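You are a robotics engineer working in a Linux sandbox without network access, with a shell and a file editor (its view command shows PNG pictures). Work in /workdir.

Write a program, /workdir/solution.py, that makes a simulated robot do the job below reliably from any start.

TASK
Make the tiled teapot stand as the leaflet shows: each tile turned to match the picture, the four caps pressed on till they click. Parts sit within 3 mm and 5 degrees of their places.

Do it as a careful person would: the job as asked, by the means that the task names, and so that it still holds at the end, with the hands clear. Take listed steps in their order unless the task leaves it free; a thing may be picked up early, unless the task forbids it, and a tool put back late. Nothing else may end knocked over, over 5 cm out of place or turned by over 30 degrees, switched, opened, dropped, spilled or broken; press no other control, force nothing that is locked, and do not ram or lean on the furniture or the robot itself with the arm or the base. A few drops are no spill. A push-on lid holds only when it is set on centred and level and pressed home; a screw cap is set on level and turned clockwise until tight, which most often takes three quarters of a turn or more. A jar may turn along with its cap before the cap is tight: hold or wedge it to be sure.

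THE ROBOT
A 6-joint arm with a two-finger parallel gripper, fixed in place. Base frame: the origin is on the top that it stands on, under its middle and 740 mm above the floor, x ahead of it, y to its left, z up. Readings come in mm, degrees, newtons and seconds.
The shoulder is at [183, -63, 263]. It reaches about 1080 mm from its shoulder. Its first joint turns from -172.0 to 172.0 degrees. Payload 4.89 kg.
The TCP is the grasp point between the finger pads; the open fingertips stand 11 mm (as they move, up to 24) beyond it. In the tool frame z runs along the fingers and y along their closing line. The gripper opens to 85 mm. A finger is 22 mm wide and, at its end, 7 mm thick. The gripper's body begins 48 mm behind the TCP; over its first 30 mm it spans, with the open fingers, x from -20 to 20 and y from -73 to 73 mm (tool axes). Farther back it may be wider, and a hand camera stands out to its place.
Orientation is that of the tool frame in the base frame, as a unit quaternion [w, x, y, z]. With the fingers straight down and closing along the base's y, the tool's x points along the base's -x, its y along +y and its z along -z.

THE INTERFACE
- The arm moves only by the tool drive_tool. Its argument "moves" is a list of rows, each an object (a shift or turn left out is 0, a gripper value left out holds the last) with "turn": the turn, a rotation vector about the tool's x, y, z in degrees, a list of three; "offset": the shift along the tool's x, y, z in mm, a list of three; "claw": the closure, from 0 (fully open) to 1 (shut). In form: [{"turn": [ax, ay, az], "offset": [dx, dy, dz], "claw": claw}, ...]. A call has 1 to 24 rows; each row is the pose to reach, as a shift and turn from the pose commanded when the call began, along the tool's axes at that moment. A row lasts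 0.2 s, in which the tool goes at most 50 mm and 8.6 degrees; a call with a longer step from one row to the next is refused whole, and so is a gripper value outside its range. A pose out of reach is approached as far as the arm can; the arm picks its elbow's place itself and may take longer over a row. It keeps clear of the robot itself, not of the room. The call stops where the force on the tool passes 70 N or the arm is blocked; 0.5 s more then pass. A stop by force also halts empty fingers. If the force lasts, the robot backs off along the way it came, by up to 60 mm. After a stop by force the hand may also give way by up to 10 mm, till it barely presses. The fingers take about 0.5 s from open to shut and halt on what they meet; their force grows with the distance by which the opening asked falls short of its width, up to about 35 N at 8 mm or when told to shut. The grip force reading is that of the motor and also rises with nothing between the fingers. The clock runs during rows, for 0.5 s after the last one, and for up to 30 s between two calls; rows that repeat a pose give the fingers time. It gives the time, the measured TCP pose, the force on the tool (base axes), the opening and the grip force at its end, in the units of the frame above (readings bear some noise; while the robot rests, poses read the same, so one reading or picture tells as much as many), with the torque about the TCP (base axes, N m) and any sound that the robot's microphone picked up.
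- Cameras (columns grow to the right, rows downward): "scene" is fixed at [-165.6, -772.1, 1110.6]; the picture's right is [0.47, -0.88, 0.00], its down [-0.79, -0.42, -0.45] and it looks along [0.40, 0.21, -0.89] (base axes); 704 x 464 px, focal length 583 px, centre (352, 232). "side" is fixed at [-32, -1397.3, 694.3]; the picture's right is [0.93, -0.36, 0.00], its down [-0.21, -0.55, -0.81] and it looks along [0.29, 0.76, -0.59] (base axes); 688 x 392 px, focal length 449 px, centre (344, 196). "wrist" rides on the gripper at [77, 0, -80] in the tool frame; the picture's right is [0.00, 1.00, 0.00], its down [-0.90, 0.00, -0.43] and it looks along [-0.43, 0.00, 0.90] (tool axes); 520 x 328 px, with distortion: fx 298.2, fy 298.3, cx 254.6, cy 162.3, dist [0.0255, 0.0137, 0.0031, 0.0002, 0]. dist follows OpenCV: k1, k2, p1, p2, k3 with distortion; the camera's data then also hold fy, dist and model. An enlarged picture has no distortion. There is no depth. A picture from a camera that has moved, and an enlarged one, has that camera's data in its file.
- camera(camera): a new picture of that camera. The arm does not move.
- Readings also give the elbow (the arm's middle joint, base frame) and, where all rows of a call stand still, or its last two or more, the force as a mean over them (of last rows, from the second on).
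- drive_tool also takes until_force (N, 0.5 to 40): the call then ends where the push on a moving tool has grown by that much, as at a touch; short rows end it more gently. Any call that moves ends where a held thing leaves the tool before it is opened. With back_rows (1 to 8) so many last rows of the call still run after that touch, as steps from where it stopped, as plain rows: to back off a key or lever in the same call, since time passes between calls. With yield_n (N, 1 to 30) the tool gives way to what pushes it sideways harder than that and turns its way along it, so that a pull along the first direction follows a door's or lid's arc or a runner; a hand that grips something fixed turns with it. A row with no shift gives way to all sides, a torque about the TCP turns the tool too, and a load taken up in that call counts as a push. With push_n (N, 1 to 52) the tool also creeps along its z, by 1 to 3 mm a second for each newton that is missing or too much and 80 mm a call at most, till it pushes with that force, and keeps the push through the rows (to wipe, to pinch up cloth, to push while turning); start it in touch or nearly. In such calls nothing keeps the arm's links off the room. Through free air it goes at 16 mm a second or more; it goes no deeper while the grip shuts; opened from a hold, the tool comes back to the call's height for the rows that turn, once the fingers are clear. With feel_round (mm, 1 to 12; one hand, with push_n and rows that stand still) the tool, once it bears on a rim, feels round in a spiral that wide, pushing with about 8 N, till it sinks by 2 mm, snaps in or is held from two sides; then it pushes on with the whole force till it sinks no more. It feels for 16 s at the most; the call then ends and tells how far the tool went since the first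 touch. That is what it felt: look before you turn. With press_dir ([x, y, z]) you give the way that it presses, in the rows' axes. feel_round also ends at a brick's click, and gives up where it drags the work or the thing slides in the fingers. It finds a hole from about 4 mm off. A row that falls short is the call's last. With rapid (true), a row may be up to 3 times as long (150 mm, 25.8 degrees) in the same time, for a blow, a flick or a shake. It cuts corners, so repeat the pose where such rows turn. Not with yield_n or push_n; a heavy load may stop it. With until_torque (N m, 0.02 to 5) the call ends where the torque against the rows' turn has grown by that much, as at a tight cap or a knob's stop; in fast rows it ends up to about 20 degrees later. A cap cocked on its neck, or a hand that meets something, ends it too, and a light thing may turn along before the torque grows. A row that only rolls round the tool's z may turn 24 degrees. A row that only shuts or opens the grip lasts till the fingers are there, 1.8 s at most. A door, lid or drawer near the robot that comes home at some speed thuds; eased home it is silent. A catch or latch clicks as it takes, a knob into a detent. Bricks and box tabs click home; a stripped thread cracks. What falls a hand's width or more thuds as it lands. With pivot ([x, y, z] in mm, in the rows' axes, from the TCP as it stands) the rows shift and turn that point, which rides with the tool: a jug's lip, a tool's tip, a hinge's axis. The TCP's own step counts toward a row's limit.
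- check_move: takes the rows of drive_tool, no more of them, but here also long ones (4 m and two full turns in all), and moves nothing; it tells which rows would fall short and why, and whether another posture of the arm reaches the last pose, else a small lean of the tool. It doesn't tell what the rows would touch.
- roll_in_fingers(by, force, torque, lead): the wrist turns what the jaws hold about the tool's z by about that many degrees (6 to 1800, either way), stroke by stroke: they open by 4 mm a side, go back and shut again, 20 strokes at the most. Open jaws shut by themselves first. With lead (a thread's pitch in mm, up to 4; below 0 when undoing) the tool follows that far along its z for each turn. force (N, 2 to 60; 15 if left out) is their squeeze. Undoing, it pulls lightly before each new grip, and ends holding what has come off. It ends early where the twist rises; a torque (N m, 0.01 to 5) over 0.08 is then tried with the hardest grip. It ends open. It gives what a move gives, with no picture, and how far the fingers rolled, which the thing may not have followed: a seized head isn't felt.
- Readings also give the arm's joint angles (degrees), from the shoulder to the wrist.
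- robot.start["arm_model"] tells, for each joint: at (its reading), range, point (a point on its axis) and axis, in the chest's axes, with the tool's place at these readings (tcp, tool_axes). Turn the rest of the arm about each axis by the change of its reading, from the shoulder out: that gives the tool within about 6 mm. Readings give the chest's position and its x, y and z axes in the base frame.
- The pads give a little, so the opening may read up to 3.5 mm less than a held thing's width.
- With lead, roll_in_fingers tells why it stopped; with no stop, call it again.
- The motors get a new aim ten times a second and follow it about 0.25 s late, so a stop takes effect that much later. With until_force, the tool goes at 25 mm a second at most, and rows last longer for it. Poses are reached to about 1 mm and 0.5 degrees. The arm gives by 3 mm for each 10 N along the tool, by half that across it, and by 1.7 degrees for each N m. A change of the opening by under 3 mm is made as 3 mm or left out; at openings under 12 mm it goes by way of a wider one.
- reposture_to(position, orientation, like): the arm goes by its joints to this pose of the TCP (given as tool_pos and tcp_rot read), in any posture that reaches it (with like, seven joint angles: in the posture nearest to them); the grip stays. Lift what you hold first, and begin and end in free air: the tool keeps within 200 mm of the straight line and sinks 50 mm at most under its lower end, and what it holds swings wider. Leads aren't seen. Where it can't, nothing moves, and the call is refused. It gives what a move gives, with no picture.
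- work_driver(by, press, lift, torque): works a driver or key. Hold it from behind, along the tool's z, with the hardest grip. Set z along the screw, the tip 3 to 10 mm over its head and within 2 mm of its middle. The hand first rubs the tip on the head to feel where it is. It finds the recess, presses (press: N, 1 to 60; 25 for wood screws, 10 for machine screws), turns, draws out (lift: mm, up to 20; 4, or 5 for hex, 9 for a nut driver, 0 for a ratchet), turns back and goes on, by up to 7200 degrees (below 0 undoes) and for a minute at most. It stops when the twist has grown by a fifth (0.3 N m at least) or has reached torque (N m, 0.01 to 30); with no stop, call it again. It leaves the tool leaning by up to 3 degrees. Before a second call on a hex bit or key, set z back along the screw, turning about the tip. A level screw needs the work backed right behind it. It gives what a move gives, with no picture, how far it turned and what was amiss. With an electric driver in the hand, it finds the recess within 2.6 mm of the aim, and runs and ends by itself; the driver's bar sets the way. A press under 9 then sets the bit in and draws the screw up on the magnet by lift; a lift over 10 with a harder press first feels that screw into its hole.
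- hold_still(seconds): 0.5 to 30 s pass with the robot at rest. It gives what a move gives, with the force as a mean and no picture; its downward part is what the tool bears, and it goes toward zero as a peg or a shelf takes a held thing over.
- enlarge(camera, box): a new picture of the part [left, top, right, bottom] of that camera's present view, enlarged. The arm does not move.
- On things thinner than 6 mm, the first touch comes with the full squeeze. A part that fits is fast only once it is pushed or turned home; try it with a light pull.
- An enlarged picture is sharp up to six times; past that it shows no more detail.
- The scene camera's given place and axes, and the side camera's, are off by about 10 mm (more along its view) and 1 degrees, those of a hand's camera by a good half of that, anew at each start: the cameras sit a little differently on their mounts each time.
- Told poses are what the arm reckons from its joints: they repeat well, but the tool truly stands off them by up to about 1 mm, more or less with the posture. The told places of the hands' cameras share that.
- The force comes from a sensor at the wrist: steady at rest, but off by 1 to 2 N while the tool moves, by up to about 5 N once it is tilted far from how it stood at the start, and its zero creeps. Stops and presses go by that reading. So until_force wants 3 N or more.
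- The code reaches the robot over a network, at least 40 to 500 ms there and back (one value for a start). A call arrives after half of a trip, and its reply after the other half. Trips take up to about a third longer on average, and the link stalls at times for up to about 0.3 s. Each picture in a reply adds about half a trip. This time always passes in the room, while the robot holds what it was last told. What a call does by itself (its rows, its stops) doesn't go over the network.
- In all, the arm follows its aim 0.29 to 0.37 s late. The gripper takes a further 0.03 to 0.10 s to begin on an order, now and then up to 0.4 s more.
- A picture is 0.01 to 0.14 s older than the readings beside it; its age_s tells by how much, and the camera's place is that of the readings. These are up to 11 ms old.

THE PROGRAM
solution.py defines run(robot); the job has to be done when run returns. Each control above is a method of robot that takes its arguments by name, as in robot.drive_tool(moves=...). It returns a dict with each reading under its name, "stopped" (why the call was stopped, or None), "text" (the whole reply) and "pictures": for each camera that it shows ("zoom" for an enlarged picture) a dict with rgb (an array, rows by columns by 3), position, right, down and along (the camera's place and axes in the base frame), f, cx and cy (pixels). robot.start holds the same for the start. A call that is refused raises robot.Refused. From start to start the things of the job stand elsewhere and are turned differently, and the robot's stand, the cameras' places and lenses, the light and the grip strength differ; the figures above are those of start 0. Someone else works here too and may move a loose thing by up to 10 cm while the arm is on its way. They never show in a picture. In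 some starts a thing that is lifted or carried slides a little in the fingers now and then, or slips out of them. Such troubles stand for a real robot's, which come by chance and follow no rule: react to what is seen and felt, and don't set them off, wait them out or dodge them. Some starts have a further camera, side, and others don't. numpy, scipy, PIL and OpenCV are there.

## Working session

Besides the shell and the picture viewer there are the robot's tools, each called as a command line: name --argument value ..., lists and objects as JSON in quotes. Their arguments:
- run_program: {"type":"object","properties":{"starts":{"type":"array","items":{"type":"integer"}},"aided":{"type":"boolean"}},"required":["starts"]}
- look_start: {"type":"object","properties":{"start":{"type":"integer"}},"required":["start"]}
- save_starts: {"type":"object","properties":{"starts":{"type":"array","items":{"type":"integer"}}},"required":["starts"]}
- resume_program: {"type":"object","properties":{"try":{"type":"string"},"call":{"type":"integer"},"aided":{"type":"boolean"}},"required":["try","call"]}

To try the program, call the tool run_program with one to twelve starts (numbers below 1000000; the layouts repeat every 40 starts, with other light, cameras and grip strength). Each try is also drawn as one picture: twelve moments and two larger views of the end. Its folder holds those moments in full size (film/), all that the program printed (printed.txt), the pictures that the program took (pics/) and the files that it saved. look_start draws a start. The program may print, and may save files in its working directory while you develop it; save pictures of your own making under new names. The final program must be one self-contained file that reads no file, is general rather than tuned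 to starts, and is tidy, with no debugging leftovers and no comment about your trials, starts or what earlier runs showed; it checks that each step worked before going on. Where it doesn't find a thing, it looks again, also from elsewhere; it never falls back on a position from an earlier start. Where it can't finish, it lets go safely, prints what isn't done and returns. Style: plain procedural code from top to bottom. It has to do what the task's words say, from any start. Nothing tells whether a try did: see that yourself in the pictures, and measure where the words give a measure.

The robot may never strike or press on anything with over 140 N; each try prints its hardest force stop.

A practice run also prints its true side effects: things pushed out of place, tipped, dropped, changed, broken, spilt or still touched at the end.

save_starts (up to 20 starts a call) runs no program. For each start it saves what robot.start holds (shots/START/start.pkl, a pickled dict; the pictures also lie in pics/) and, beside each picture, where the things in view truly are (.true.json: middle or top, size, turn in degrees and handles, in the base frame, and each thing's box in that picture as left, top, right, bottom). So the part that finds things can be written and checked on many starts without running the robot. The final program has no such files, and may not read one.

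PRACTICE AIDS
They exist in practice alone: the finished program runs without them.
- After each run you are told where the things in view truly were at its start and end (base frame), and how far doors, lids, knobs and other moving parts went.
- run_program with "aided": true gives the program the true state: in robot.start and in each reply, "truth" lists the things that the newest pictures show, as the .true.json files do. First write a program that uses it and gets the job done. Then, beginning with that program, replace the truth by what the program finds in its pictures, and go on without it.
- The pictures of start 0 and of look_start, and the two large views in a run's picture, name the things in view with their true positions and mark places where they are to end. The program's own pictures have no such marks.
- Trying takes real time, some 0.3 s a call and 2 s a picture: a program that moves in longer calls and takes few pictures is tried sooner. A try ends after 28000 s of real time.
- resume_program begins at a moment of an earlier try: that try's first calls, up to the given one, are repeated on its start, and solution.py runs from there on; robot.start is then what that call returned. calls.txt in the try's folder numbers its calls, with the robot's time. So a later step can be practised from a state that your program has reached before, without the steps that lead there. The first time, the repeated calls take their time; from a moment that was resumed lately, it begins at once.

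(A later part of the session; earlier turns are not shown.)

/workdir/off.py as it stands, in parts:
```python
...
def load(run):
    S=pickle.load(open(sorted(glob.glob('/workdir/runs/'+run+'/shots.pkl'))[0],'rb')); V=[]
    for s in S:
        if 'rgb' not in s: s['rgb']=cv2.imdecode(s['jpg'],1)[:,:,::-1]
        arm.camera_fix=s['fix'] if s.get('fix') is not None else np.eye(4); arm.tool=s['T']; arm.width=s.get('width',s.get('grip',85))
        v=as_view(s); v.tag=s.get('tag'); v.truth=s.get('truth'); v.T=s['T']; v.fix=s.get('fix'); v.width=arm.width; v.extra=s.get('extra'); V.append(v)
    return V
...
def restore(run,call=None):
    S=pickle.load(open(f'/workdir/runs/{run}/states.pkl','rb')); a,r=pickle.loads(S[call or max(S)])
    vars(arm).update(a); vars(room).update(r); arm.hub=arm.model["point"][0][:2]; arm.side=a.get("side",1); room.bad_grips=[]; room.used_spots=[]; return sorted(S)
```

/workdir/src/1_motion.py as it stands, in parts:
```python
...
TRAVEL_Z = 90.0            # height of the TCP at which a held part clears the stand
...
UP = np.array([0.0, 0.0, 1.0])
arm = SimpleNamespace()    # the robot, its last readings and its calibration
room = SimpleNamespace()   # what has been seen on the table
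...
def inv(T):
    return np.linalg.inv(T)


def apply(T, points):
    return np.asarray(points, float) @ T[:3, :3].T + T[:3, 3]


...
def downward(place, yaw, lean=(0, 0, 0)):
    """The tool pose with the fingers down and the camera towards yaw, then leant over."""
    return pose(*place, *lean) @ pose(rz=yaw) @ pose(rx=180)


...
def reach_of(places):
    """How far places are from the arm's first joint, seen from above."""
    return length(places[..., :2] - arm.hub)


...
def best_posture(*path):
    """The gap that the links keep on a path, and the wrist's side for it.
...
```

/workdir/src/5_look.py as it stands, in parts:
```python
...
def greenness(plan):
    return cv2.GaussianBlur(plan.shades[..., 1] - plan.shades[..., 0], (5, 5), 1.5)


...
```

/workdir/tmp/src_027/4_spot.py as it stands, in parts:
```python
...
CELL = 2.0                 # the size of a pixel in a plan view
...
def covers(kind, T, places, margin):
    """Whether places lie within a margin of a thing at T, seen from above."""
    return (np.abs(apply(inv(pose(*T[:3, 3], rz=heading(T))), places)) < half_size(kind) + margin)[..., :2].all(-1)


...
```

```bash
cd /workdir && cat src/2_shapes.py src/3_vision.py src/dev.py off.py build.sh lg
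```

```text
# ---------------------------------------------------------------- what the things look like
# A part's frame has its origin in the part's middle and z up as it sits in the stand.
# A rail lies along x, its full-length half down. A tile's outer side is towards +x, +y.

GREEN, YELLOW, WHITE = (45, 115, 65), (215, 175, 40), (215, 215, 215)
RED, BLUE = (180, 70, 40), (35, 65, 150)
# Weights on log(red, green, blue) by which a material's edge makes a step of at least 1.
SLATE, BRASS, WOOD, PAPER, DARK = (5, -14, 5), (3.3, 2.2, -5.5), (15, -9, -6), (7, -19, 14), (-2, -2, -2)
TILE_HALF, TILE_THICK = 23.72, 13.0
CAP_HALF = 6.0
TILES = ("flower tile", "border tile", "corner tile")
PARTS = TILES + ("rail", "cap")


def disc(x, y, radius):
    angle = np.radians(np.arange(0, 360, 5))
    return np.c_[x + radius * np.cos(angle), y + radius * np.sin(angle)]


def petal(root, tip, half_width):
    t = np.linspace(0, 1, 25)
    way = np.subtract(tip, root)
    bulge = np.outer(half_width * np.abs(np.sin(np.pi * t ** 0.8)) ** 0.95, unit(way)[::-1] * (1, -1))
    spine = root + np.outer(t, way)
    return np.r_[spine + bulge, (spine - bulge)[-2:0:-1]]


def lifted(outline, z):
    return np.c_[outline, np.full(len(outline), z)]


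def tile_pattern(kind):
    """The painted shapes of a tile as (colour, outline), the undermost first."""
    square = TILE_HALF * np.array([(1, 1), (-1, 1), (-1, -1), (1, -1)])
    if kind == "flower tile":
        rays = disc(0, 0, 1)[::9]
        return ([(GREEN, square)] + [(YELLOW, petal(0.55 * ray, 21.67 * ray, 3.97)) for ray in rays[::2]]
                + [(WHITE, petal(0.2 * ray, 28.67 * ray, 4.11)) for ray in rays[1::2]]
                + [(RED, disc(0, 0, 5.32))])
    if kind == "border tile":
        return ([(BLUE, square), (WHITE, disc(-47.9, 0, 58.65)), (YELLOW, disc(-47.9, 0, 54.3)),
                 (RED, petal((-20.6, 0), (1.38, 0), 3.87))]
                + [(GREEN, petal((-22.5, 0), (-4.2, y), 4.07)) for y in (-15.44, 15.44)]
                + [(WHITE, disc(17.81, y, 2.2)) for y in (-14.47, 0, 14.47)])
    return ([(BLUE, square), (WHITE, disc(-48.3, -48.3, 59.2)), (YELLOW, disc(-48.3, -48.3, 54.84))]
            + [(WHITE, petal((-4.7, -4.7), tip, 3.64)) for tip in ((17.6, 17.6), (15.17, -2), (-2, 15.17))]
            + [(RED, disc(-4.8, -4.8, 2.92))])


@lru_cache(None)
def tile_face(kind):
    """A tile's face in the middle of a white picture 64 mm wide, at 10 pixels to the mm."""
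    face = np.full((640, 640, 3), WHITE, np.uint8)
    for colour, outline in tile_pattern(kind):
        cv2.fillPoly(face, [np.round(outline * 10 + 319.5).astype(np.int32)], colour)
    beside = np.abs(np.arange(640) - 319.5) > 10 * TILE_HALF
    face[beside] = face[:, beside] = WHITE
    return face.astype(np.float32)


def rounded_box(low, high, radius):
    ways = unit(np.array(list(product((-1, 0, 1), repeat=3)), float))
    return (box_corners(np.add(low, radius), np.subtract(high, radius))[:, None] + radius * ways).reshape(-1, 3)


@lru_cache(None)
def bodies(kind):
    """The convex pieces that a thing is made of, as (points, material)."""
    if kind == "leaflet":
        return [(apply(pose(ry=LEAFLET_LEAN), box_corners((0, -210, 0), (0, 210, 300))), PAPER)]
    if kind == "base":
        return [(rounded_box((-97, -97, 0), (97, 97, BASE_TOP), 0.8), SLATE)]
    if kind == "rail":
        return [(rounded_box((-91, -9, -7), (91, 9, 0), 0.6), WOOD),
                (rounded_box((-72.6, -9, -7), (72.6, 9, 7), 0.6), WOOD)]
    if kind == "cap":
        profile = ((7.6, -CAP_HALF), (7.95, -5.6), (7.95, 4.5), (7.5, 4.9), (4, 5.6), (0, CAP_HALF))
        return [(np.vstack([lifted(disc(0, 0, radius), z) for radius, z in profile]), BRASS)]
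    half = np.array([TILE_HALF, TILE_HALF, TILE_THICK / 2])
    return [(box_corners(-half, half), None)]


@lru_cache(None)
def half_size(kind):
    return np.abs(shell(kind, np.eye(4))).max(0)


def shell(kind, T):
    """Points that span a thing at T."""
    return apply(T, np.vstack([points for points, _ in bodies(kind)]))


def shifted(kind, A, B):
    """How far any point of a thing goes, at most, from one pose to another."""
    return length(shell(kind, A) - shell(kind, B)).max()


def walk_round(ring, spacing):
    """Evenly spaced points on a closed line, and the line's direction at each."""
    sides = np.roll(ring, -1, axis=0) - ring
    ends = np.cumsum(length(sides))
    walked = np.arange(spacing / 2, ends[-1], spacing)
    k = np.searchsorted(ends, walked)
    return ring[k] + sides[k] - unit(sides[k]) * (ends[k] - walked)[:, None], unit(sides[k])


@lru_cache(None)
def markings(kind):
    """Paint edges and hole rims on a part's flat faces: rows of point, direction, colour step."""
    rows = [np.zeros((0, 9))]
    for x, z in product((-PIN_AT, PIN_AT), (0, -7)) if kind == "rail" else ():
        points, ways = walk_round(lifted(disc(x, 0, 3.6), z)[::1 if z == 0 else -1], 0.7)
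        rows.append(np.c_[points, ways, np.tile(DARK, (len(points), 1))])
    for _, outline in tile_pattern(kind)[1:] if kind in TILES else ():
        points, ways = walk_round(lifted(outline, TILE_THICK / 2), 1.5)
        inward = ways[:, 1::-1] * (-1, 1)
        probes = np.array([points[:, :2] + inward * step for step in (0.9, 0.25, -0.25, -0.9)])
        column, row = np.clip(probes * 10 + 320, 0, 639).astype(int).transpose(2, 0, 1)
        deep, inside, outside, far = np.log(tile_face(kind)[row, column])
        plain = (length(deep - inside) + length(far - outside) == 0) & (length(inside - outside) > 0)
        rows.append(np.c_[points, ways, 14 * unit(inside - outside)][plain])
    return np.vstack(rows)


def finger_bodies(width):
    """Boxes round the fingers and their links, in the tool frame."""
    side, tip = width / 2, tip_reach(width)
    pad = np.r_[box_corners((-12, side - 0.5, tip - 40), (12, side + 9, tip + 0.7)),
                box_corners((-13, side, tip - 40), (13, side + 17, tip - 30))]
    link = box_corners((-20, side - 3, -55), (20, side + 35, tip - 36))
    return [points * (1, sign, 1) for points in (pad, link) for sign in (-1, 1)]


# ---------------------------------------------------------------- pictures

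def as_view(picture):
    """A picture of the hand camera with its lens, its told pose and the hand's state."""
    axes = np.transpose([picture["right"], picture["down"], picture["along"]])
    view = SimpleNamespace(rgb=np.asarray(picture["rgb"], np.float32), focal=picture["f"],
                           centre=np.array([picture["cx"], picture["cy"]]) - 0.5,
                           told=pose(*picture["position"], *Rotation.from_matrix(axes).as_rotvec(degrees=True)))
    view.size = np.array(view.rgb.shape[1::-1])
    view.light = (view.rgb + 6) ** 2.2
    view.clear = np.pad(np.ones(view.size[::-1] - 4, np.uint8), 2)
    for points in finger_bodies(arm.width):
        hide(view, apply(arm.tool, points))
    return view


def camera_of(view):
    return view.told @ arm.camera_fix


def project(view, points, camera=None):
    """The pixels at which points are seen, and the pixels to the mm there."""
    local = apply(inv(camera_of(view) if camera is None else camera), points)
    scale = view.focal / np.maximum(local[..., 2], 5)
    return local[..., :2] * scale[..., None] + view.centre, scale


def hide(view, points):
    """Leaves what lies behind a convex body out of all that is measured in a view."""
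    cv2.fillConvexPoly(view.clear, cv2.convexHull(project(view, points)[0].round().astype(np.int32)), 0)


def sample(image, pixels):
    return cv2.remap(image, pixels.astype(np.float32), None, cv2.INTER_LINEAR, borderMode=cv2.BORDER_REPLICATE)


def take_view(points=None, margin=6.0, of_held=False):
    """A new picture from the hand camera, enlarged round the points if any are given."""
    lens = SimpleNamespace(**{**vars(arm.lens), "told": arm.tool @ arm.camera_mount})
    low, size = np.zeros(2), lens.size
    if points is not None:
        pixels, scale = project(lens, points)
        low = np.clip(pixels.min(0) - margin * scale.max(), 0, lens.size)
        high = np.clip(pixels.max(0) + margin * scale.max(), 0, lens.size)
        size = lens.size * max(1 / 6, *((high - low) / lens.size))
        low = np.clip((low + high - size) / 2, 0, lens.size - size)
    reply = arm.robot.enlarge(camera="wrist", box=[int(round(edge)) for edge in (*low, *(low + size))])
    dev_shot(reply)  # DEV
    view = as_view(reply["pictures"]["zoom"])
    arm.pictures += 1       # the camera's told place on the hand is averaged over all pictures
    arm.camera_mount = arm.camera_mount @ pose(*numbers(inv(lens.told) @ view.told) / arm.pictures)
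    arm.tool = view.told @ inv(arm.camera_mount)
    if arm.held and not of_held:
        half = half_size(arm.held.kind) + 2
        hide(view, apply(arm.tool @ arm.held.grip, box_corners(-half, half)))
    return view


# ---------------------------------------------------------------- measuring a pose by edges

def visible_edges(kind, T, view):
    """The edges that a view should show of a thing at T, in rows like those of markings."""
    eye = apply(inv(T), camera_of(view)[:3, 3])
    marks = markings(kind)
    rows = [marks[unit(eye - marks[:, :3])[:, 2] * np.where(marks[:, 2] < 0, -1, 1) > 0.3]]
    pieces = [(points[cv2.convexHull(project(view, apply(T, points))[0].astype(np.float32),
                                     clockwise=True, returnPoints=False).ravel()], material)
              for points, material in bodies(kind) if material is not None]
    for ring, material in pieces:
        points, ways = walk_round(ring, max(np.sqrt(length(np.ptp(ring, axis=0))) / 5, 2.5 * length(eye) / view.focal))
        outer = np.ones(len(points), bool)
        for other, other_material in pieces:
            if other_material is material and other is not ring:
                border = project(view, apply(T, other))[0].astype(np.float32)
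                outer &= [cv2.pointPolygonTest(border, pixel, True) < 0.5
                          for pixel in project(view, apply(T, points))[0]]
        rows.append(np.c_[points, ways, np.tile(material, (len(points), 1))][outer])
    return np.vstack(rows)


def find_edges(edges, T, view, reach):
    """Seeks these edges of a thing at T in a view, up to reach mm to either side."""
    points, ways, colours = np.split(edges, 3, axis=1)
    pixels, scale = project(view, apply(T, points))
    along = unit(project(view, apply(T, points + 0.1 * ways))[0] - pixels)
    outward = along[:, ::-1] * (-1, 1)
    step = max(0.5, reach * np.median(scale) / 14)
    offsets = step * np.arange(-20, 21)
    track = pixels[:, None] + offsets[:, None] * outward[:, None]
    soft = cv2.GaussianBlur(view.light, (0, 0), min(step + 0.3, 6))
    light = sum(sample(soft, track + 2 * k * step * along[:, None]) for k in range(-2, 3))

    shade = (np.log(light) * colours[:, None]).sum(2) / 2.2
    drop = -gaussian_filter1d(shade, 1.5, axis=1, order=1)
    clear = cv2.erode(sample(view.clear, track), np.ones((1, 9), np.uint8)) > 0
    peak = clear & (drop >= np.roll(drop, 1, axis=1)) & (drop >= np.roll(drop, -1, axis=1))
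    nearness = np.exp(-(offsets / max(1.5, reach * np.median(scale))) ** 2)
    best = (np.sqrt(np.maximum(drop, 0)) * peak * nearness)[:, 6:-6].argmax(1) + 6
    around = np.arange(len(best))[:, None], best[:, None] + np.arange(-6, 7)

    window = light[around]
    slope = np.maximum((np.diff(window, axis=1) * (window[:, -1:] - window[:, :1])).sum(2), 0).astype(float) ** 2
    shift = offsets[best] + step * slope @ np.arange(-5.5, 6) / (slope.sum(1) + 1e-9)
    seen = clear[:, 20]
    found = seen & peak[around][:, 6] & (shade[around][:, 0] - shade[around][:, -1] > 1)
    return SimpleNamespace(view=view, points=points[found], outward=outward[found], scale=scale[found],
                           pixels=(pixels + shift[:, None] * outward)[found], seen=seen.sum(), total=len(seen))


def edge_misses(edge_sets, T, change):
    """How far (mm) found edges lie off a thing at T, with T and the camera changed a little."""
    return np.concatenate([
        ((project(e.view, apply(T @ pose(*change[:6]), e.points), camera_of(e.view) @ pose(*change[6:]))[0]
          - e.pixels) * e.outward).sum(1) / e.scale for e in edge_sets])


def without_glare(view):
    """The view with white patches, where a cap mirrors a lamp, painted like brass."""
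    white = np.uint8(cv2.GaussianBlur(view.rgb.min(2), (0, 0), 1) > 232)
    glare = cv2.connectedComponents(np.pad(white, 1, constant_values=1))[1][1:-1, 1:-1, None] > 1
    return SimpleNamespace(**{**vars(view), "light": view.light * np.where(glare, np.float32((1, 1, 0.2)), 1)})


def measure(kind, T, views, reach, slack, camera_slack=(0,) * 6, fine=0.6):
    """Fits a thing, guessed to be within reach mm of T, to its edges in the views.

    slack is how far each shift and turn of T may be off. Returns the pose and the
    share of the thing's edges that are seen where they should be. With camera_slack
    it also corrects the camera's place on the hand.
    """
    if kind == "cap":
        views = [without_glare(view) for view in views]
    change = np.zeros(12)
    slack = np.r_[slack, camera_slack]
    free = np.flatnonzero(slack)
    for stage in np.geomspace(reach, fine, 3 + int(1.5 * np.log2(reach / fine))):
        guess = T @ pose(*change[:6])
        edge_sets = [find_edges(edges, guess, view, stage) for view in views
                     if len(edges := visible_edges(kind, guess, view))]
        scale = np.concatenate([[]] + [e.scale for e in edge_sets])
        if len(scale) < 15:
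            return T, 0.0
        blur = np.hypot(stage / 4, 0.3 / scale)
        misses = edge_misses(edge_sets, T, change)
        J = np.transpose([(edge_misses(edge_sets, T, change + 0.01 * nudge) - misses) / 0.01
                          for nudge in np.eye(12)[free]])
        for _ in range(6):
            weighted = J.T * 40 * len(views) / len(misses) / (blur ** 2 + misses ** 2)
            change[free] -= np.linalg.solve(weighted @ J + np.diag(slack[free] ** -2.0),
                                            weighted @ misses + change[free] / slack[free] ** 2)
            misses = edge_misses(edge_sets, T, change)
        arm.camera_fix = arm.camera_fix @ pose(*change[6:])
        change[6:] = 0
    expected = sum(max(e.seen, 0.25 * e.total) for e in edge_sets)
    DEV.last = edge_sets, misses  # DEV
    return T @ pose(*change[:6]), np.sum(np.abs(misses) < np.hypot(fine / 2, 0.7 / scale)) / expected
import pickle, time, os
DEV = SimpleNamespace(shots=[], t0=time.time(), tag="", truth=None, file=None if os.environ.get("OFFLINE") else open("log.txt", "w"))
def log(*a):
    np.set_printoptions(precision=2, suppress=True, linewidth=200)
    print("[%4.0f|%3d]" % (getattr(arm, "reply", {}).get("time_s", 0), len(DEV.shots)), *[round(float(x), 2) if isinstance(x, (float, np.floating)) else x for x in a], file=DEV.file, flush=True)
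def dev_note(reply):
    known = ("time_s", "tool_pos", "tcp_rot", "ft_force", "wrist_torque", "grip_width", "grasp_force", "joint angles", "elbow", "joints allow", "chest ", "stops so far")
    extra = [l for l in reply["text"].split("\n") if not l.startswith(known) and "as much as was asked" not in l and "mean" not in l]
    if extra: log("   !!", " | ".join(extra)[:300])
def dev_shot(reply):
    p = dict(reply["pictures"]["zoom"]); p.pop("rgb"); p["jpg"] = cv2.imencode(".jpg", reply["pictures"]["zoom"]["rgb"][:, :, ::-1], [cv2.IMWRITE_JPEG_QUALITY, 95, cv2.IMWRITE_JPEG_SAMPLING_FACTOR, cv2.IMWRITE_JPEG_SAMPLING_FACTOR_444])[1]
    p.update(T=arm.tool, aim=arm.aim, width=arm.width, tag=DEV.tag, truth=reply.get("truth"), fix=getattr(arm, "camera_fix", None), gains=getattr(room, "gains", None)); DEV.shots.append(p)
def dev_save():
    pickle.dump(DEV.shots, open("shots.pkl", "wb"))
def dev_truth(kind, T):
    tr = [t for t in (DEV.shots[-1].get("truth") or []) if kind in t["name"]] if DEV.shots else []
    if not tr: return ""
    t = min(tr, key=lambda t: length(t["centre"] - T[:3, 3]))
    return "| truth off %s yaw %s tilt %s" % (np.round(T[:3, 3] - t["centre"], 1), t.get("yaw"), t.get("tilt"))
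def dev_mark(kind, T):
    if DEV.shots: DEV.shots[-1]["extra"] = (kind, T)
class DevRobot:
    def __init__(self, robot): self.robot, self.calls = robot, 0
    def __getattr__(self, name):
        thing = getattr(self.robot, name)
        if name in ("start", "Refused"): return thing
        def call(**kw):
            self.calls += 1
            return thing(**kw)
        return call
def dev_state():
    a = {k: v for k, v in vars(arm).items() if k not in ("robot", "reply", "lens")}
    a["lens"] = SimpleNamespace(**{k: v for k, v in vars(arm.lens).items() if k not in ("rgb", "light", "clear")})
    r = {k: v for k, v in vars(room).items() if k != "plan"}
    if not os.path.exists("plan.pkl"): pickle.dump(room.plan, open("plan.pkl", "wb"))
    DEV.states[arm.robot.calls] = pickle.dumps((a, r)); pickle.dump(DEV.states, open("states.pkl", "wb"))
    return "call %d" % arm.robot.calls
DEV.states = {}
def dev_resume(robot, run, call):
    a, r = pickle.loads(pickle.load(open(f"/workdir/runs/{run}/states.pkl", "rb"))[call])
    vars(arm).update(a); vars(room).update(r); room.bad_grips = []; room.used_spots = []; room.plan = pickle.load(open(f"/workdir/runs/{run}/plan.pkl", "rb"))
    arm.robot = DevRobot(robot); arm.robot.calls = call; note(arm.robot.hold_still(seconds=0.5))
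def tip_height(): return arm.tool[2, 3] - tip_reach(0)
DEV.resume = None
def dev_begin(robot):
    if DEV.resume: dev_resume(robot.robot, *DEV.resume)
_begin = begin
def begin(robot):
    if DEV.resume:
        robot = SimpleNamespace(start=pickle.load(open("/workdir/shots/%d/start.pkl" % (int(DEV.resume[0].split("start")[1]) % 40), "rb")))
    _begin(robot)
"""offline helpers"""
import os,glob,pickle,sys,time
os.environ["OFFLINE"]="1"
for f in sorted(glob.glob('/workdir/src/[0-9]_*.py'))+['/workdir/src/dev.py']: exec(compile(open(f).read(),f,'exec'),globals())
from mont import mont
np.set_printoptions(precision=2,suppress=True,linewidth=200)
arm.clicks=0; arm.camera_fix=np.eye(4); room.leaflet=None
def load(run):
    S=pickle.load(open(sorted(glob.glob('/workdir/runs/'+run+'/shots.pkl'))[0],'rb')); V=[]
    for s in S:
        if 'rgb' not in s: s['rgb']=cv2.imdecode(s['jpg'],1)[:,:,::-1]
        arm.camera_fix=s['fix'] if s.get('fix') is not None else np.eye(4); arm.tool=s['T']; arm.width=s.get('width',s.get('grip',85))
        v=as_view(s); v.tag=s.get('tag'); v.truth=s.get('truth'); v.T=s['T']; v.fix=s.get('fix'); v.width=arm.width; v.extra=s.get('extra'); V.append(v)
    return V
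def bgr(v,shade=True):
    im=v.rgb[:,:,::-1].astype(np.uint8).copy()
    if shade:
        c,_=cv2.findContours(v.clear,cv2.RETR_LIST,cv2.CHAIN_APPROX_SIMPLE); cv2.drawContours(im,c,-1,(255,255,0),1)
    return im
def draw(im,kind,T,v,col=(255,0,255),found=False):
    e=visible_edges(kind,T,v)
    for p in project(v,apply(T,e[:,:3]))[0]:
        if 0<=p[0]<im.shape[1]-1 and 0<=p[1]<im.shape[0]-1: im[int(round(p[1])),int(round(p[0]))]=col
    if found:
        E=find_edges(e,T,v,0.6); m=edge_misses([E],T,np.zeros(12))
        for p,n,r in zip(E.pixels,E.outward,m): cv2.line(im,tuple(p.round().astype(int)),tuple((p-n*np.clip(r,-.6,.6)*40).round().astype(int)),(0,0,255) if abs(r)>.3 else (0,255,0),1)
    return im
def truepose(t):
    k=t['name']; k={'frame rail':'rail','corner cap':'cap','slate base':'base'}.get(k,k)
    y=t.get('yaw',0)-{'border tile':90,'corner tile':180}.get(k,0); c=list(t['centre'])
    if k=='base': c[2]=0
    return k,pose(*c,rz=y)@pose(rx=180 if t['tilt']>150 else 0)
def restore(run,call=None):
    S=pickle.load(open(f'/workdir/runs/{run}/states.pkl','rb')); a,r=pickle.loads(S[call or max(S)])
    vars(arm).update(a); vars(room).update(r); arm.hub=arm.model["point"][0][:2]; arm.side=a.get("side",1); room.bad_grips=[]; room.used_spots=[]; return sorted(S)
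#!/bin/bash
# ./build.sh dev [extra] | final
cd /workdir
if [ "$1" = final ]; then cat src/[0-9]_*.py | grep -v '# DEV$' > solution.py; else cat src/[0-9]_*.py src/dev.py $2 > solution.py; fi
python -m py_compile solution.py && wc -l solution.py
#!/bin/bash
# lg RUN t0 t1 [width]
grep -v -e 'check:' -e '  lies' -e anchor -e '!! stops so far' runs/$1/log.txt | awk -F'[][|]' -v a=$2 -v b=$3 '$2+0>=a && $2+0<=b' | sed 's/  */ /g' | uniq | cut -c1-${4:-170}
```

```bash
cd /workdir && ls runs | tail -12 && grep -n -e TROUBLE -e "free spot" -e "set down" -e "=====" runs/027_start12/log.txt | cut -c1-170 | head -70
```

```text
026_start4
026_start5
026_start6
026_start7
027_start1
027_start12
027_start13
027_start14
027_start18
027_start19
027_start6
027_start7
5:[  79| 23] ===== rail [  0. -82.] call 69
18:[ 135| 32] TROUBLE the arm stopped on its way: stopped in row 7: the held thing left the tool; the commanded pose is now the measured one
19:[ 137| 32] ===== rail [  0. -82.] call 98
36:[ 223| 45] ===== rail [ 0. 82.] call 155
45:[ 246| 50] TROUBLE the arm stopped on its way: stopped in row 9: the held thing left the tool; the commanded pose is now the measured one
46:[ 248| 50] ===== rail [ 0. 82.] call 174
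63:[ 305| 64] set down 0.51 [ 355.85 -601.79   35.35] 90.8
76:[ 357| 75] set down -0.53 [ 355.92 -602.01   34.82] 90.5
87:[ 404| 83] set down -0.07 [ 355.78 -603.05   34.88] 90.54
100:[ 456| 94] set down 0.29 [ 355.74 -603.7    34.86] 90.1
113:[ 508|105] set down -0.38 [ 356.01 -603.18   35.09] 90.51
124:[ 555|113] set down -0.16 [ 355.63 -603.63   35.  ] 90.53
125:[ 558|113] TROUBLE no rail could be turned the right way up
126:[ 558|113] ===== rail [ 0. 82.] call 390
138:[ 608|124] set down -0.34 [ 355.6  -602.75   35.21] 90.37
149:[ 651|134] free spot [  24.67 -815.24    0.  ] 0.14 0.12 0.14
150:[ 657|134] set down 0.61 [  24.33 -815.13   11.71] 40.13
166:[ 736|147] ===== flower tile [0. 0.] call 517
178:[ 786|158] ===== border tile [ 0. 48.] call 559
186:[ 816|162] TROUBLE the arm stopped on its way: stopped in row 7: the held thing left the tool; the commanded pose is now the measured one
187:[ 818|162] ===== border tile [ 0. 48.] call 578
200:[ 857|169] ===== border tile [ -0. -48.] call 608
208:[ 873|173] TROUBLE the arm did not get there: stopped in row 11: the held thing left the tool; the commanded pose is now the measured one
209:[ 875|173] ===== border tile [ -0. -48.] call 624
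217:[ 906|179] free spot [ 144.67 -519.24    0.  ] 0.14 0.13 0.13
218:[ 912|179] set down 0.12 [ 144.73 -519.61    6.75] 0.25
230:[ 952|186] ===== border tile [48.  0.] call 681
242:[ 990|193] ===== border tile [-48.   0.] call 711
249:[1016|199] free spot [ 144.67 -519.24    0.  ] 0.14 0.12 0.14
250:[1021|199] set down 4.36 [ 145.04 -519.5    11.06] 0.45
262:[1059|206] ===== corner tile [48. 48.] call 769
276:[1113|214] ===== corner tile [-48.  48.] call 807
290:[1162|222] ===== corner tile [-48. -48.] call 843
297:[1188|228] free spot [ 144.67 -519.24    0.  ] 0.14 0.13 0.14
298:[1193|228] set down 0.01 [ 144.78 -519.33    6.63] 0.13
312:[1240|236] ===== corner tile [ 48. -48.] call 905
326:[1288|244] ===== rail [-82.   0.] call 941
360:[1397|257] ===== rail [82.  0.] call 1018
386:[1476|269] ===== cap [82. 82.] call 1072
407:[1551|277] ===== cap [-82.  82.] call 1113
419:[1593|285] free spot [ 144.67 -519.24    0.  ] 0.14 0.13 0.15
420:[1598|285] set down -0.41 [ 144.79 -519.44    5.64] 0.34
438:[1672|293] ===== cap [-82. -82.] call 1183
457:[1725|301] ===== cap [ 82. -82.] call 1218
476:[1797|309] ===== None None call 1257
```

```bash
cd /workdir && grep -n -e TROUBLE -e "free spot" -e "set down" -e "=====" -e SWUNG runs/027_start7/log.txt | cut -c1-170 | head -70
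```

```text
26:[ 109| 25] TROUBLE the pictures of the base do not agree
30:[ 242| 50] ===== rail [  0. -82.] call 183
32:[ 274| 50] SWUNG -1 [ 435.88 -136.81  150.  ] [-39.7  24.9   0.  105.8 -49.2 -89.8 -90.1]
35:[ 308| 56] SWUNG 1 [ 435.88 -136.81  150.  ] [-39.7   2.6   0.  136.4 139.   89.9 -90.1]
40:[ 320| 57] SWUNG -1 [ 435.88 -136.81  150.  ] [-39.6  25.2   0.  105.5 -49.5 -89.9  89.8]
52:[ 398| 67] ===== rail [ 0. 82.] call 260
60:[ 423| 71] TROUBLE the arm did not get there: stopped in row 7: the held thing left the tool; the commanded pose is now the measured one
61:[ 424| 71] ===== rail [ 0. 82.] call 277
78:[ 486| 80] ===== flower tile [0. 0.] call 319
90:[ 519| 87] ===== border tile [ 0. 48.] call 347
103:[ 563| 93] TROUBLE the arm did not get there: stopped in row 6: the held thing left the tool; the commanded pose is now the measured one
104:[ 565| 93] ===== border tile [ 0. 48.] call 374
114:[ 586| 98] TROUBLE the arm stopped on its way: stopped in row 5: the held thing left the tool; the commanded pose is now the measured one
115:[ 588| 98] ===== border tile [ 0. 48.] call 396
131:[ 645|109] ===== border tile [ -0. -48.] call 439
133:[ 654|109] SWUNG 1 [ 435.88 -136.81  150.  ] [-39.4   2.6   0.  136.3 139.   90.2 -89.7]
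160:[ 787|132] TROUBLE the border tile does not go into its place
161:[ 794|134] free spot [ 408.7  -450.67    0.  ] 0.1 0.09 0.12
162:[ 800|134] set down 0.23 [ 409.11 -450.98    7.21] 1.06
163:[ 802|134] ===== border tile [ -0. -48.] call 549
175:[ 836|141] ===== border tile [48.  0.] call 579
183:[ 855|145] TROUBLE the arm did not get there: stopped in row 7: the held thing left the tool; the commanded pose is now the measured one
184:[ 857|145] ===== border tile [48.  0.] call 595
193:[ 887|149] TROUBLE the arm stopped on its way: stopped in row 6: the held thing left the tool; the commanded pose is now the measured one
194:[ 889|149] ===== border tile [48.  0.] call 616
211:[ 964|163] ===== border tile [-48.   0.] call 669
213:[ 972|163] SWUNG -1 [ 435.88 -136.81  150.  ] [-39.7  24.9   0.  105.9 -49.1 -89.9  89.8]
221:[1024|171] TROUBLE the arm stopped on its way: stopped in row 7: the held thing left the tool; the commanded pose is now the measured one
222:[1026|171] ===== border tile [-48.   0.] call 705
235:[1068|178] ===== corner tile [48. 48.] call 737
255:[1107|184] free spot [ 318.7  -342.67    0.  ] 0.1 0.08 0.09
256:[1112|184] set down 1.04 [ 318.49 -342.52    7.64] 0.43
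270:[1160|192] ===== corner tile [-48.  48.] call 814
286:[1192|196] TROUBLE the arm did not get there: stopped in row 11: the held thing left the tool; the commanded pose is now the measured one
287:[1193|196] ===== corner tile [-48.  48.] call 840
301:[1221|202] free spot [ 318.7  -342.67    0.  ] 0.1 0.08 0.09
302:[1226|202] set down -0.25 [ 318.71 -342.99    6.28] 0.15
316:[1275|210] ===== corner tile [-48. -48.] call 907
330:[1333|218] ===== corner tile [ 48. -48.] call 945
332:[1340|218] SWUNG 1 [ 435.88 -136.81  150.  ] [-39.6   2.7   0.  136.3 138.9  90.  -90.2]
346:[1429|234] ===== rail [-82.   0.] call 1010
358:[1469|241] SWUNG -1 [ 435.88 -136.81  150.  ] [-39.5  24.9   0.  105.9 -49.  -90.   89.9]
361:[1502|247] SWUNG 1 [ 435.88 -136.81  150.  ] [-39.7   2.5   0.  136.4 139.2  89.8 -89.9]
366:[1514|248] SWUNG -1 [ 435.88 -136.81  150.  ] [-39.6  25.    0.  105.9 -49.  -90.   90.2]
386:[1609|254] ===== rail [82.  0.] call 1117
398:[1629|257] SWUNG 1 [ 435.88 -136.81  150.  ] [-39.5   2.6   0.  136.3 138.9  90.   90. ]
406:[1660|264] free spot [474.7   85.33   0.  ] 0.1 -0.24 0.1
407:[1667|264] set down -0.44 [676.09 -76.89  15.78] 179.53
409:[1679|264] SWUNG -1 [ 435.88 -136.81  150.  ] [-39.6  25.    0.  105.7 -49.2 -90.1  90.1]
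412:[1690|266] SWUNG 1 [ 435.88 -136.81  150.  ] [-39.8   2.6   0.  136.3 138.8  89.8 -90.3]
419:[1713|271] free spot [474.7   85.33   0.  ] 0.1 -0.26 0.1
420:[1720|271] set down -0.05 [676.14 -76.56  16.18] 179.41
422:[1732|271] SWUNG -1 [ 435.88 -136.81  150.  ] [-39.5  25.1   0.  105.7 -49.3 -90.1  90.1]
425:[1742|273] SWUNG 1 [ 435.88 -136.81  150.  ] [-39.5   2.6   0.  136.4 139.1  90.  -89.9]
432:[1765|278] free spot [474.7   85.33   0.  ] 0.1 -0.25 0.1
433:[1772|278] set down -0.34 [675.95 -76.75  15.93] 179.42
435:[1784|278] SWUNG -1 [ 435.88 -136.81  150.  ] [-39.6  24.9   0.  105.8 -49.2 -89.8  90.1]
438:[1795|280] SWUNG 1 [ 435.88 -136.81  150.  ] [-39.6   2.6   0.  136.3 138.8  90.  -90. ]
445:[1817|285] free spot [474.7   85.33   0.  ] 0.1 -0.25 0.1
446:[1824|285] set down -0.01 [676.1  -77.14  15.86] 179.5
448:[1836|285] SWUNG -1 [ 435.88 -136.81  150.  ] [-39.6  25.    0.  105.8 -49.3 -90.   90. ]
451:[1847|287] SWUNG 1 [ 435.88 -136.81  150.  ] [-39.6   2.6   0.  136.4 139.1  89.9 -90. ]
458:[1869|292] free spot [474.7   85.33   0.  ] 0.1 -0.25 0.1
459:[1876|292] set down -0.3 [675.99 -77.4   16.04] 179.61
461:[1888|292] SWUNG -1 [ 435.88 -136.81  150.  ] [-39.8  25.1   0.  105.8 -49.2 -89.7  89.8]
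464:[1899|294] SWUNG 1 [ 435.88 -136.81  150.  ] [-39.4   2.6   0.  136.3 139.   90.2 -90. ]
471:[1922|299] free spot [474.7   85.33   0.  ] 0.1 -0.25 0.1
472:[1928|299] set down -0.43 [676.04 -77.63  15.8 ] 179.35
473:[1931|299] TROUBLE no rail could be turned the right way up
474:[1931|299] ===== rail [82.  0.] call 1323
```

```bash
cd /workdir && ./lg 027_start12 246 360 | sed 's/| truth.*//'; ./lg 027_start12 608 740 | sed 's/| truth.*//'; grep -c "check:" runs/027_start12/log.txt
```

```text
[ 246| 50] !! stopped in row 9: the held thing left the tool; the commanded pose is now the measured one
[ 246| 50] TROUBLE the arm stopped on its way: stopped in row 9: the held thing left the tool; the commanded pose is now the measured one
[ 248| 50] ===== rail [ 0. 82.] call 174
[ 253| 51] examine rail [ 383.02 -533.69 10. ] 3.0 [(0.64, 76)]
[ 256| 53] -> [ 357.6 -601.58 33.32] yaw 86.08 tilt 90.21 q 0.82 
[ 258| 54] examine rail [ 373.49 -778.28 14. ] 0.99 [(0.97, 4), (0.88, 52), (0.64, 104)]
[ 261| 56] -> [ 371.92 -771.26 16.96] yaw 89.72 tilt 179.69 q 0.95 
[ 264| 57] examine rail [ 357.6 -601.58 33.32] 2.0 [(0.86, 18), (0.66, 103)]
[ 267| 59] -> [ 396.45 -508.15 24. ] yaw 77.79 tilt 180.0 q 0.0 
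[ 276| 60] examine rail [ 357.6 -601.58 33.32] 2.0 [(0.81, 24)]
[ 278| 62] -> [ 356.91 -601.53 36.43] yaw 86.06 tilt 90.52 q 0.9 
[ 278| 62] plan cost 339.85 yaw -93.99 lean 11.45 stance [-50. 0. 0.] False room 103.93
[ 292| 63] pregrasp [ 0.61 1.13 0.66 -0.13 -0.13 -0.1 ] 0.88
[ 297| 63] gripped 14.0 of 14.0 force [-1.5 -1. 0.1] [-0.05 0.15 -0.51 -0.04 -0.03 -0.08]
[ 300| 64] held [0.04 0.01 0.01] [ 0.59 0.1 -0.01] at [-7.16 0.1 28.66] q 0.95 w 14.0 
[ 305| 64] set down 0.51 [ 355.85 -601.79 35.35] 90.8
[ 312| 65] examine rail [ 355.85 -601.79 8. ] 1.5 [(0.86, 20)]
[ 315| 67] -> [ 396.45 -508.15 24. ] yaw 77.79 tilt 180.0 q 0.0 
[ 324| 68] examine rail [ 355.85 -601.79 8. ] 1.5 [(0.73, 4)]
[ 326| 70] -> [ 356.48 -601.85 36.36] yaw 86.03 tilt 90.45 q 0.88 
[ 329| 71] examine rail [ 356.48 -601.85 36.36] 2.0 [(0.83, 11), (0.7, 96)]
[ 332| 73] -> [ 356.53 -601.44 36.6 ] yaw 86.18 tilt 90.14 q 0.83 
[ 332| 73] plan cost 330.49 yaw -93.83 lean 11.12 stance [-50. 0. 0.] False room 104.22
[ 344| 74] pregrasp [ 0.16 1.44 0.92 -0.17 -0.03 -0.38] 0.87
[ 349| 74] gripped 14.0 of 14.0 force [-0.3 -1.4 1.4] [ 0.52 -0.03 0.13 0.15 0.07 0.14]
[ 352| 75] held [0.04 0.01 0.06] [ 0.57 0.09 -0.01] at [-7.73 0.09 28.39] q 0.92 w 14.0 
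[ 357| 75] set down -0.53 [ 355.92 -602.01 34.82] 90.5
[ 608|124] set down -0.34 [ 355.6 -602.75 35.21] 90.37
[ 622|125] examine rail [ 355.6 -602.75 8. ] 1.5 [(0.79, 11), (0.69, 98)]
[ 624|127] -> [ 356.22 -602.89 36.55] yaw 86.62 tilt 90.26 q 0.88 
[ 627|128] examine rail [ 356.22 -602.89 36.55] 2.0 [(0.83, 11), (0.71, 96)]
[ 630|130] -> [ 356.25 -602.78 36.1 ] yaw 86.49 tilt 89.95 q 0.75 
[ 630|130] plan cost 328.51 yaw 86.49 lean 10.91 stance [50. 0. 0.] False room 106.04
[ 636|131] pregrasp [ 0.21 0.67 0.46 -0.09 0.09 0.2 ] 1.0
[ 641|131] gripped 14.0 of 14.0 force [-1. -1.5 0.5] [ 0.08 -0.3 0.03 -0.12 -0.11 -0.02]
[ 644|132] held [-0.02 -0. 0.01] [ 0.12 0.01 -0. ] at [-8.04 0.01 27.77] q 0.91 w 14.0 
[ 651|134] free spot [ 24.67 -815.24 0. ] 0.14 0.12 0.14
[ 657|134] set down 0.61 [ 24.33 -815.13 11.71] 40.13
[ 666|135] examine rail [ 24.33 -815.13 8. ] 1.5 [(1.0, 10)]
[ 668|137] -> [ 32.53 -815.97 7.76] yaw 86.61 tilt 0.18 q 0.99 
[ 668|137] plan cost 193.3 yaw 86.61 lean 0.0 stance [0. 0. 0.] True room 396.49
[ 675|138] pregrasp [ 0.5 0.21 -0.25 -0.04 0.27 0.06] 0.95
[ 680|138] gripped 17.9 of 18.0 force [-0.2 -0.1 0.3] [ 0.31 -0.54 0.06 0.17 0.16 -0.07]
[ 682|139] held [ 0.02 -0.06 0.1 ] [-0. 0.14 0.01] at [-8.4 0.14 19.28] q 0.7 w 17.9 
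[ 687|140] base check [ 0.16 0.19 -0. ] 0.91
[ 691|141] held [ 0. -0.23 -0.16] [-0.21 -0.11 -0. ] at [-8.61 0.03 19.28] q 1.0 w 17.9 
[ 693|141] lined up 0 [-0.33 -0.12 -0.3 0.17]
[ 697|141] lowered [-0.34 0.09 0.16 -0.16 0.15 0.09] F [-0.4 -0.2 0.4] [0.1, -0.03, -0.02]
[ 705|141] rail top 28.58 0.58 [-0.4 -1.1 0. ]
[ 711|141] rail top 28.68 0.68 [-0.5 -1.3 2.1]
[ 714|142] base check [-0.24 -1.34 -0.1 ] 0.93
[ 736|147] placed rail [-0.07 0.1 -0.02] [0. 0. 0.] q 0.88
[ 736|147] ===== flower tile [0. 0.] call 517
[ 739|148] examine flower tile [ 311.09 -294.96 20. ] 0.86 [(0.84, 2)]
0
```

```bash
cd /workdir && cat > t8.py <<'E'
from off import *
ims=[]
for run in ['027_start12','027_start7','027_start6','027_start14','027_start1','027_start13']:
    calls=restore(run); restore(run,calls[0]); room.plan=pickle.load(open(f'runs/{run}/plan.pkl','rb'))
    places, green = room.plan.places, greenness(room.plan)
    table = np.nanmedian(green[covers("base", room.base, places, 30) & ~covers("base", room.base, places, 10)])
    space = CELL * cv2.distanceTransform(np.pad(np.uint8(green > table - 0.09), 1), cv2.DIST_L2, 5)[1:-1, 1:-1]
    im=room.plan.rgb[:,:,::-1].clip(0,255).astype(np.uint8).copy()
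    ok=(reach_of(places)>=320)&(reach_of(places)<850)&(apply(inv(room.leaflet), places)[..., 0] <= -60)
    for m,c in ((green > table - 0.09,(255,255,0)),(ok,(0,0,255)),(space>125,(255,0,255)),(space>60,(0,255,255))):
        cs,_=cv2.findContours(np.uint8(m),cv2.RETR_LIST,cv2.CHAIN_APPROX_SIMPLE); cv2.drawContours(im,cs,-1,c,1)
    ims.append(im[::-1]); print(run,table,room.middle,(space*ok).max())
cv2.imwrite('tmp/a.png',np.vstack([np.hstack(ims[:3]),np.hstack(ims[3:])]))
E
python t8.py
```

```text
027_start12 0.13902262 [ 314.67 -493.24    0.  ] 173.38297
027_start7 0.09929454 [362.7  -56.67   0.  ] 125.54419
027_start6 0.17917708 [ 290.8  -571.52    0.  ] 180.57677
027_start14 0.15986787 [ 318.89 -564.38    0.  ] 157.54419
027_start1 0.17632204 [ 345.2  -566.65    0.  ] 185.74576
027_start13 0.10408012 [ 285.09 -523.32    0.  ] 164.17676
```

View /workdir/tmp/a.png

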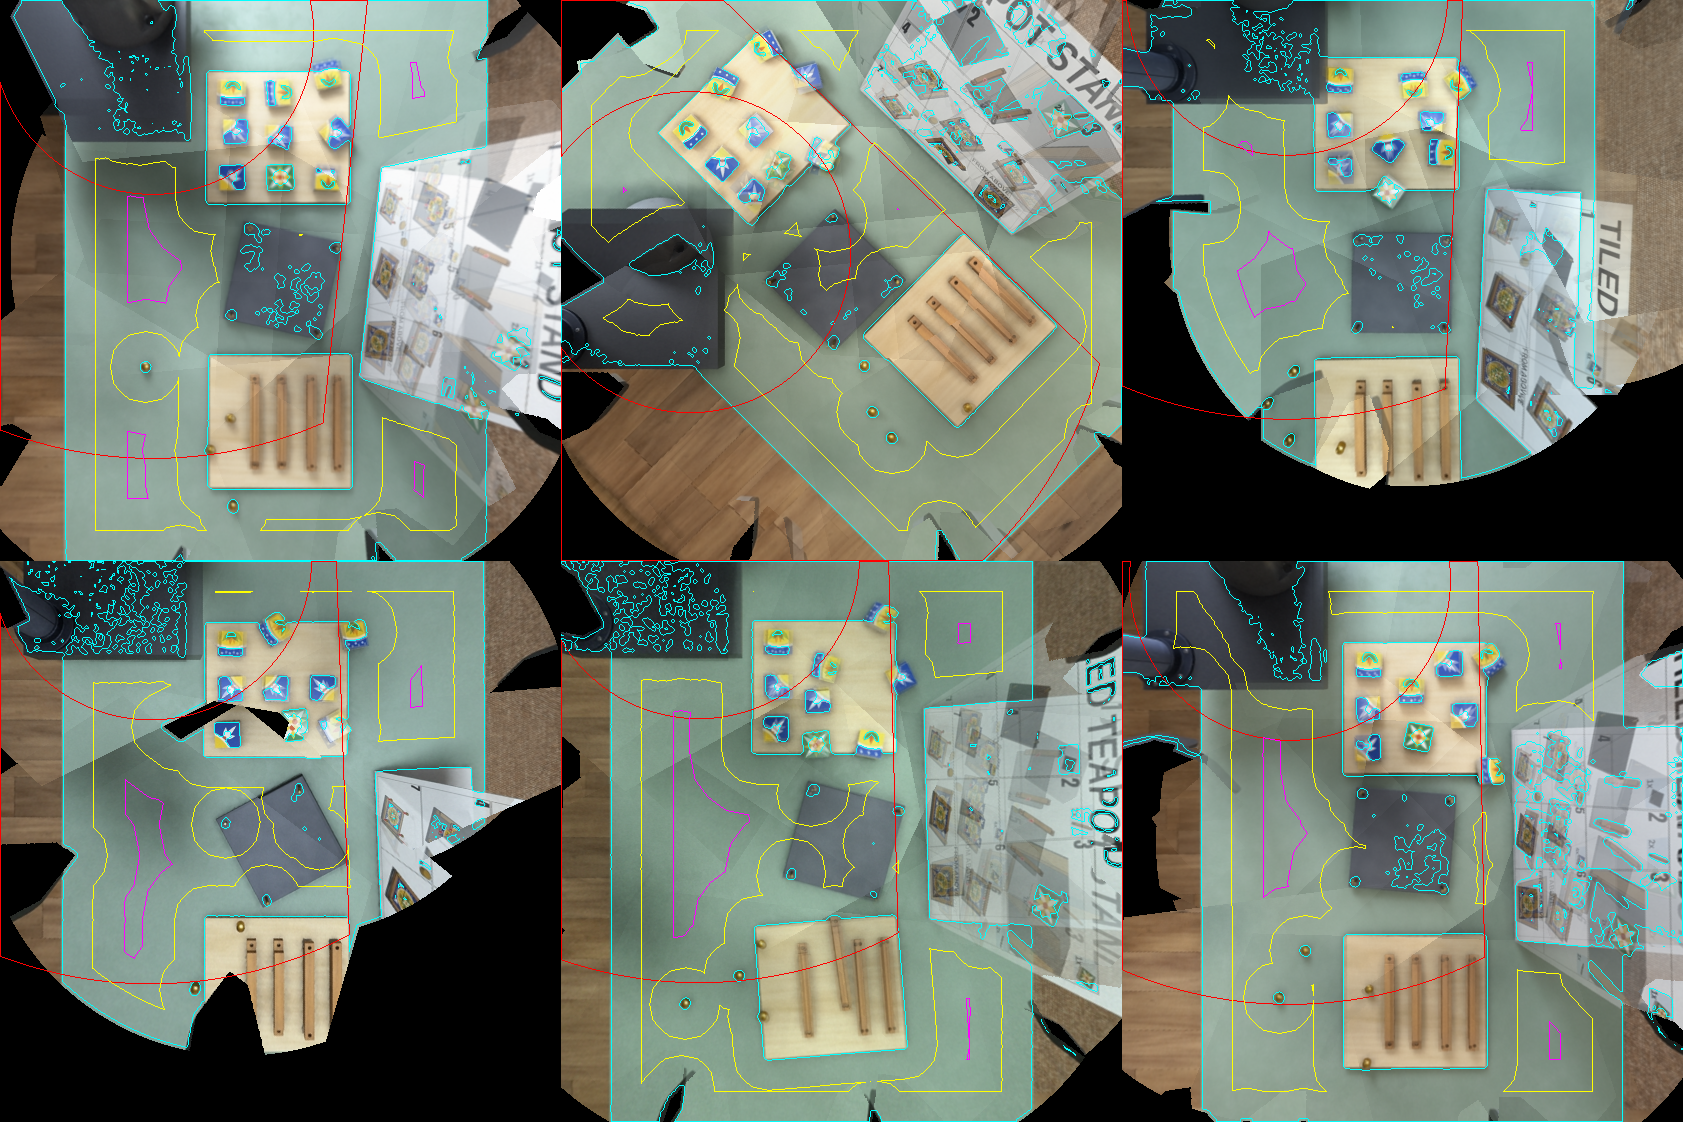

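```bash
cd /workdir && cat fake.py; cat > t9.py <<'E'
from off import *
run='027_start12'
calls=restore(run,174); room.plan=pickle.load(open(f'runs/{run}/plan.pkl','rb'))
print(arm.model['range'])
for m in [(24.67,-815.24,0),(40,-430,0),(50,-470,0)]:
    for yaw in (-94,86,0,180):
        print(m,yaw,best_posture(downward(np.array(m)+TRAVEL_Z*UP,yaw)))
E
python t9.py
```

```text
from off import *
import off
class Fake:
    class Refused(Exception): pass
    def __init__(s): s.calls=0; s.flips=0
    def rep(s,T,a):
        x,y,z,w=Rotation.from_matrix(T[:3,:3]).as_quat()
        return {"tcp_rot":[w,x,y,z],"tool_pos":T[:3,3],"joint angles":a,"grip_width":arm.width,"ft_force":[0,0,0],"text":"time_s","stopped":None}
    def check_move(s,moves): return {"text":"ok"}
    def drive_tool(s,moves,**k):
        a=arm.angles
        for m in moves:
            T=arm.aim@pose(*m['offset'],*m['turn']); r=solve_joints(T,a)
            if 'claw' in m: arm.width=85*(1-m['claw'])
            if r is None: raise Exception('fake unreachable')
            a=r[0]
        return s.rep(T,a)
    def reposture_to(s,position,orientation,like):
        w,x,y,z=orientation; T=pose(*position,*Rotation.from_quat([x,y,z,w]).as_rotvec(degrees=True))
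        a=solve_joints(T,np.array(like))[0]; s.flips+=a[5]*arm.angles[5]<0
        return s.rep(T,a)
arm.robot=Fake()
[[-170.  170.]
 [ -95.  112.]
 [   0.    0.]
 [   2.  164.]
 [ -66.  273.]
 [-170.  170.]
 [-175.  175.]]
(24.67, -815.24, 0) -94 (np.float64(14.715101814146152), 1)
(24.67, -815.24, 0) 86 (np.float64(103.74392877113917), 1)
(24.67, -815.24, 0) 0 (np.float64(103.74344016076304), 1)
(24.67, -815.24, 0) 180 (np.float64(103.74363710274594), 1)
(40, -430, 0) -94 (np.float64(-11.904587922089263), 1)
(40, -430, 0) 86 (np.float64(-11.843132757178722), 1)
(40, -430, 0) 0 (np.float64(-11.874028026784018), 1)
(40, -430, 0) 180 (np.float64(-11.873680973058171), 1)
(50, -470, 0) -94 (np.float64(-2.3240550107151137), 1)
(50, -470, 0) 86 (np.float64(-2.2722322317612083), 1)
(50, -470, 0) 0 (np.float64(-2.30072026428158), 1)
(50, -470, 0) 180 (np.float64(-2.295560124645064), 1)
```

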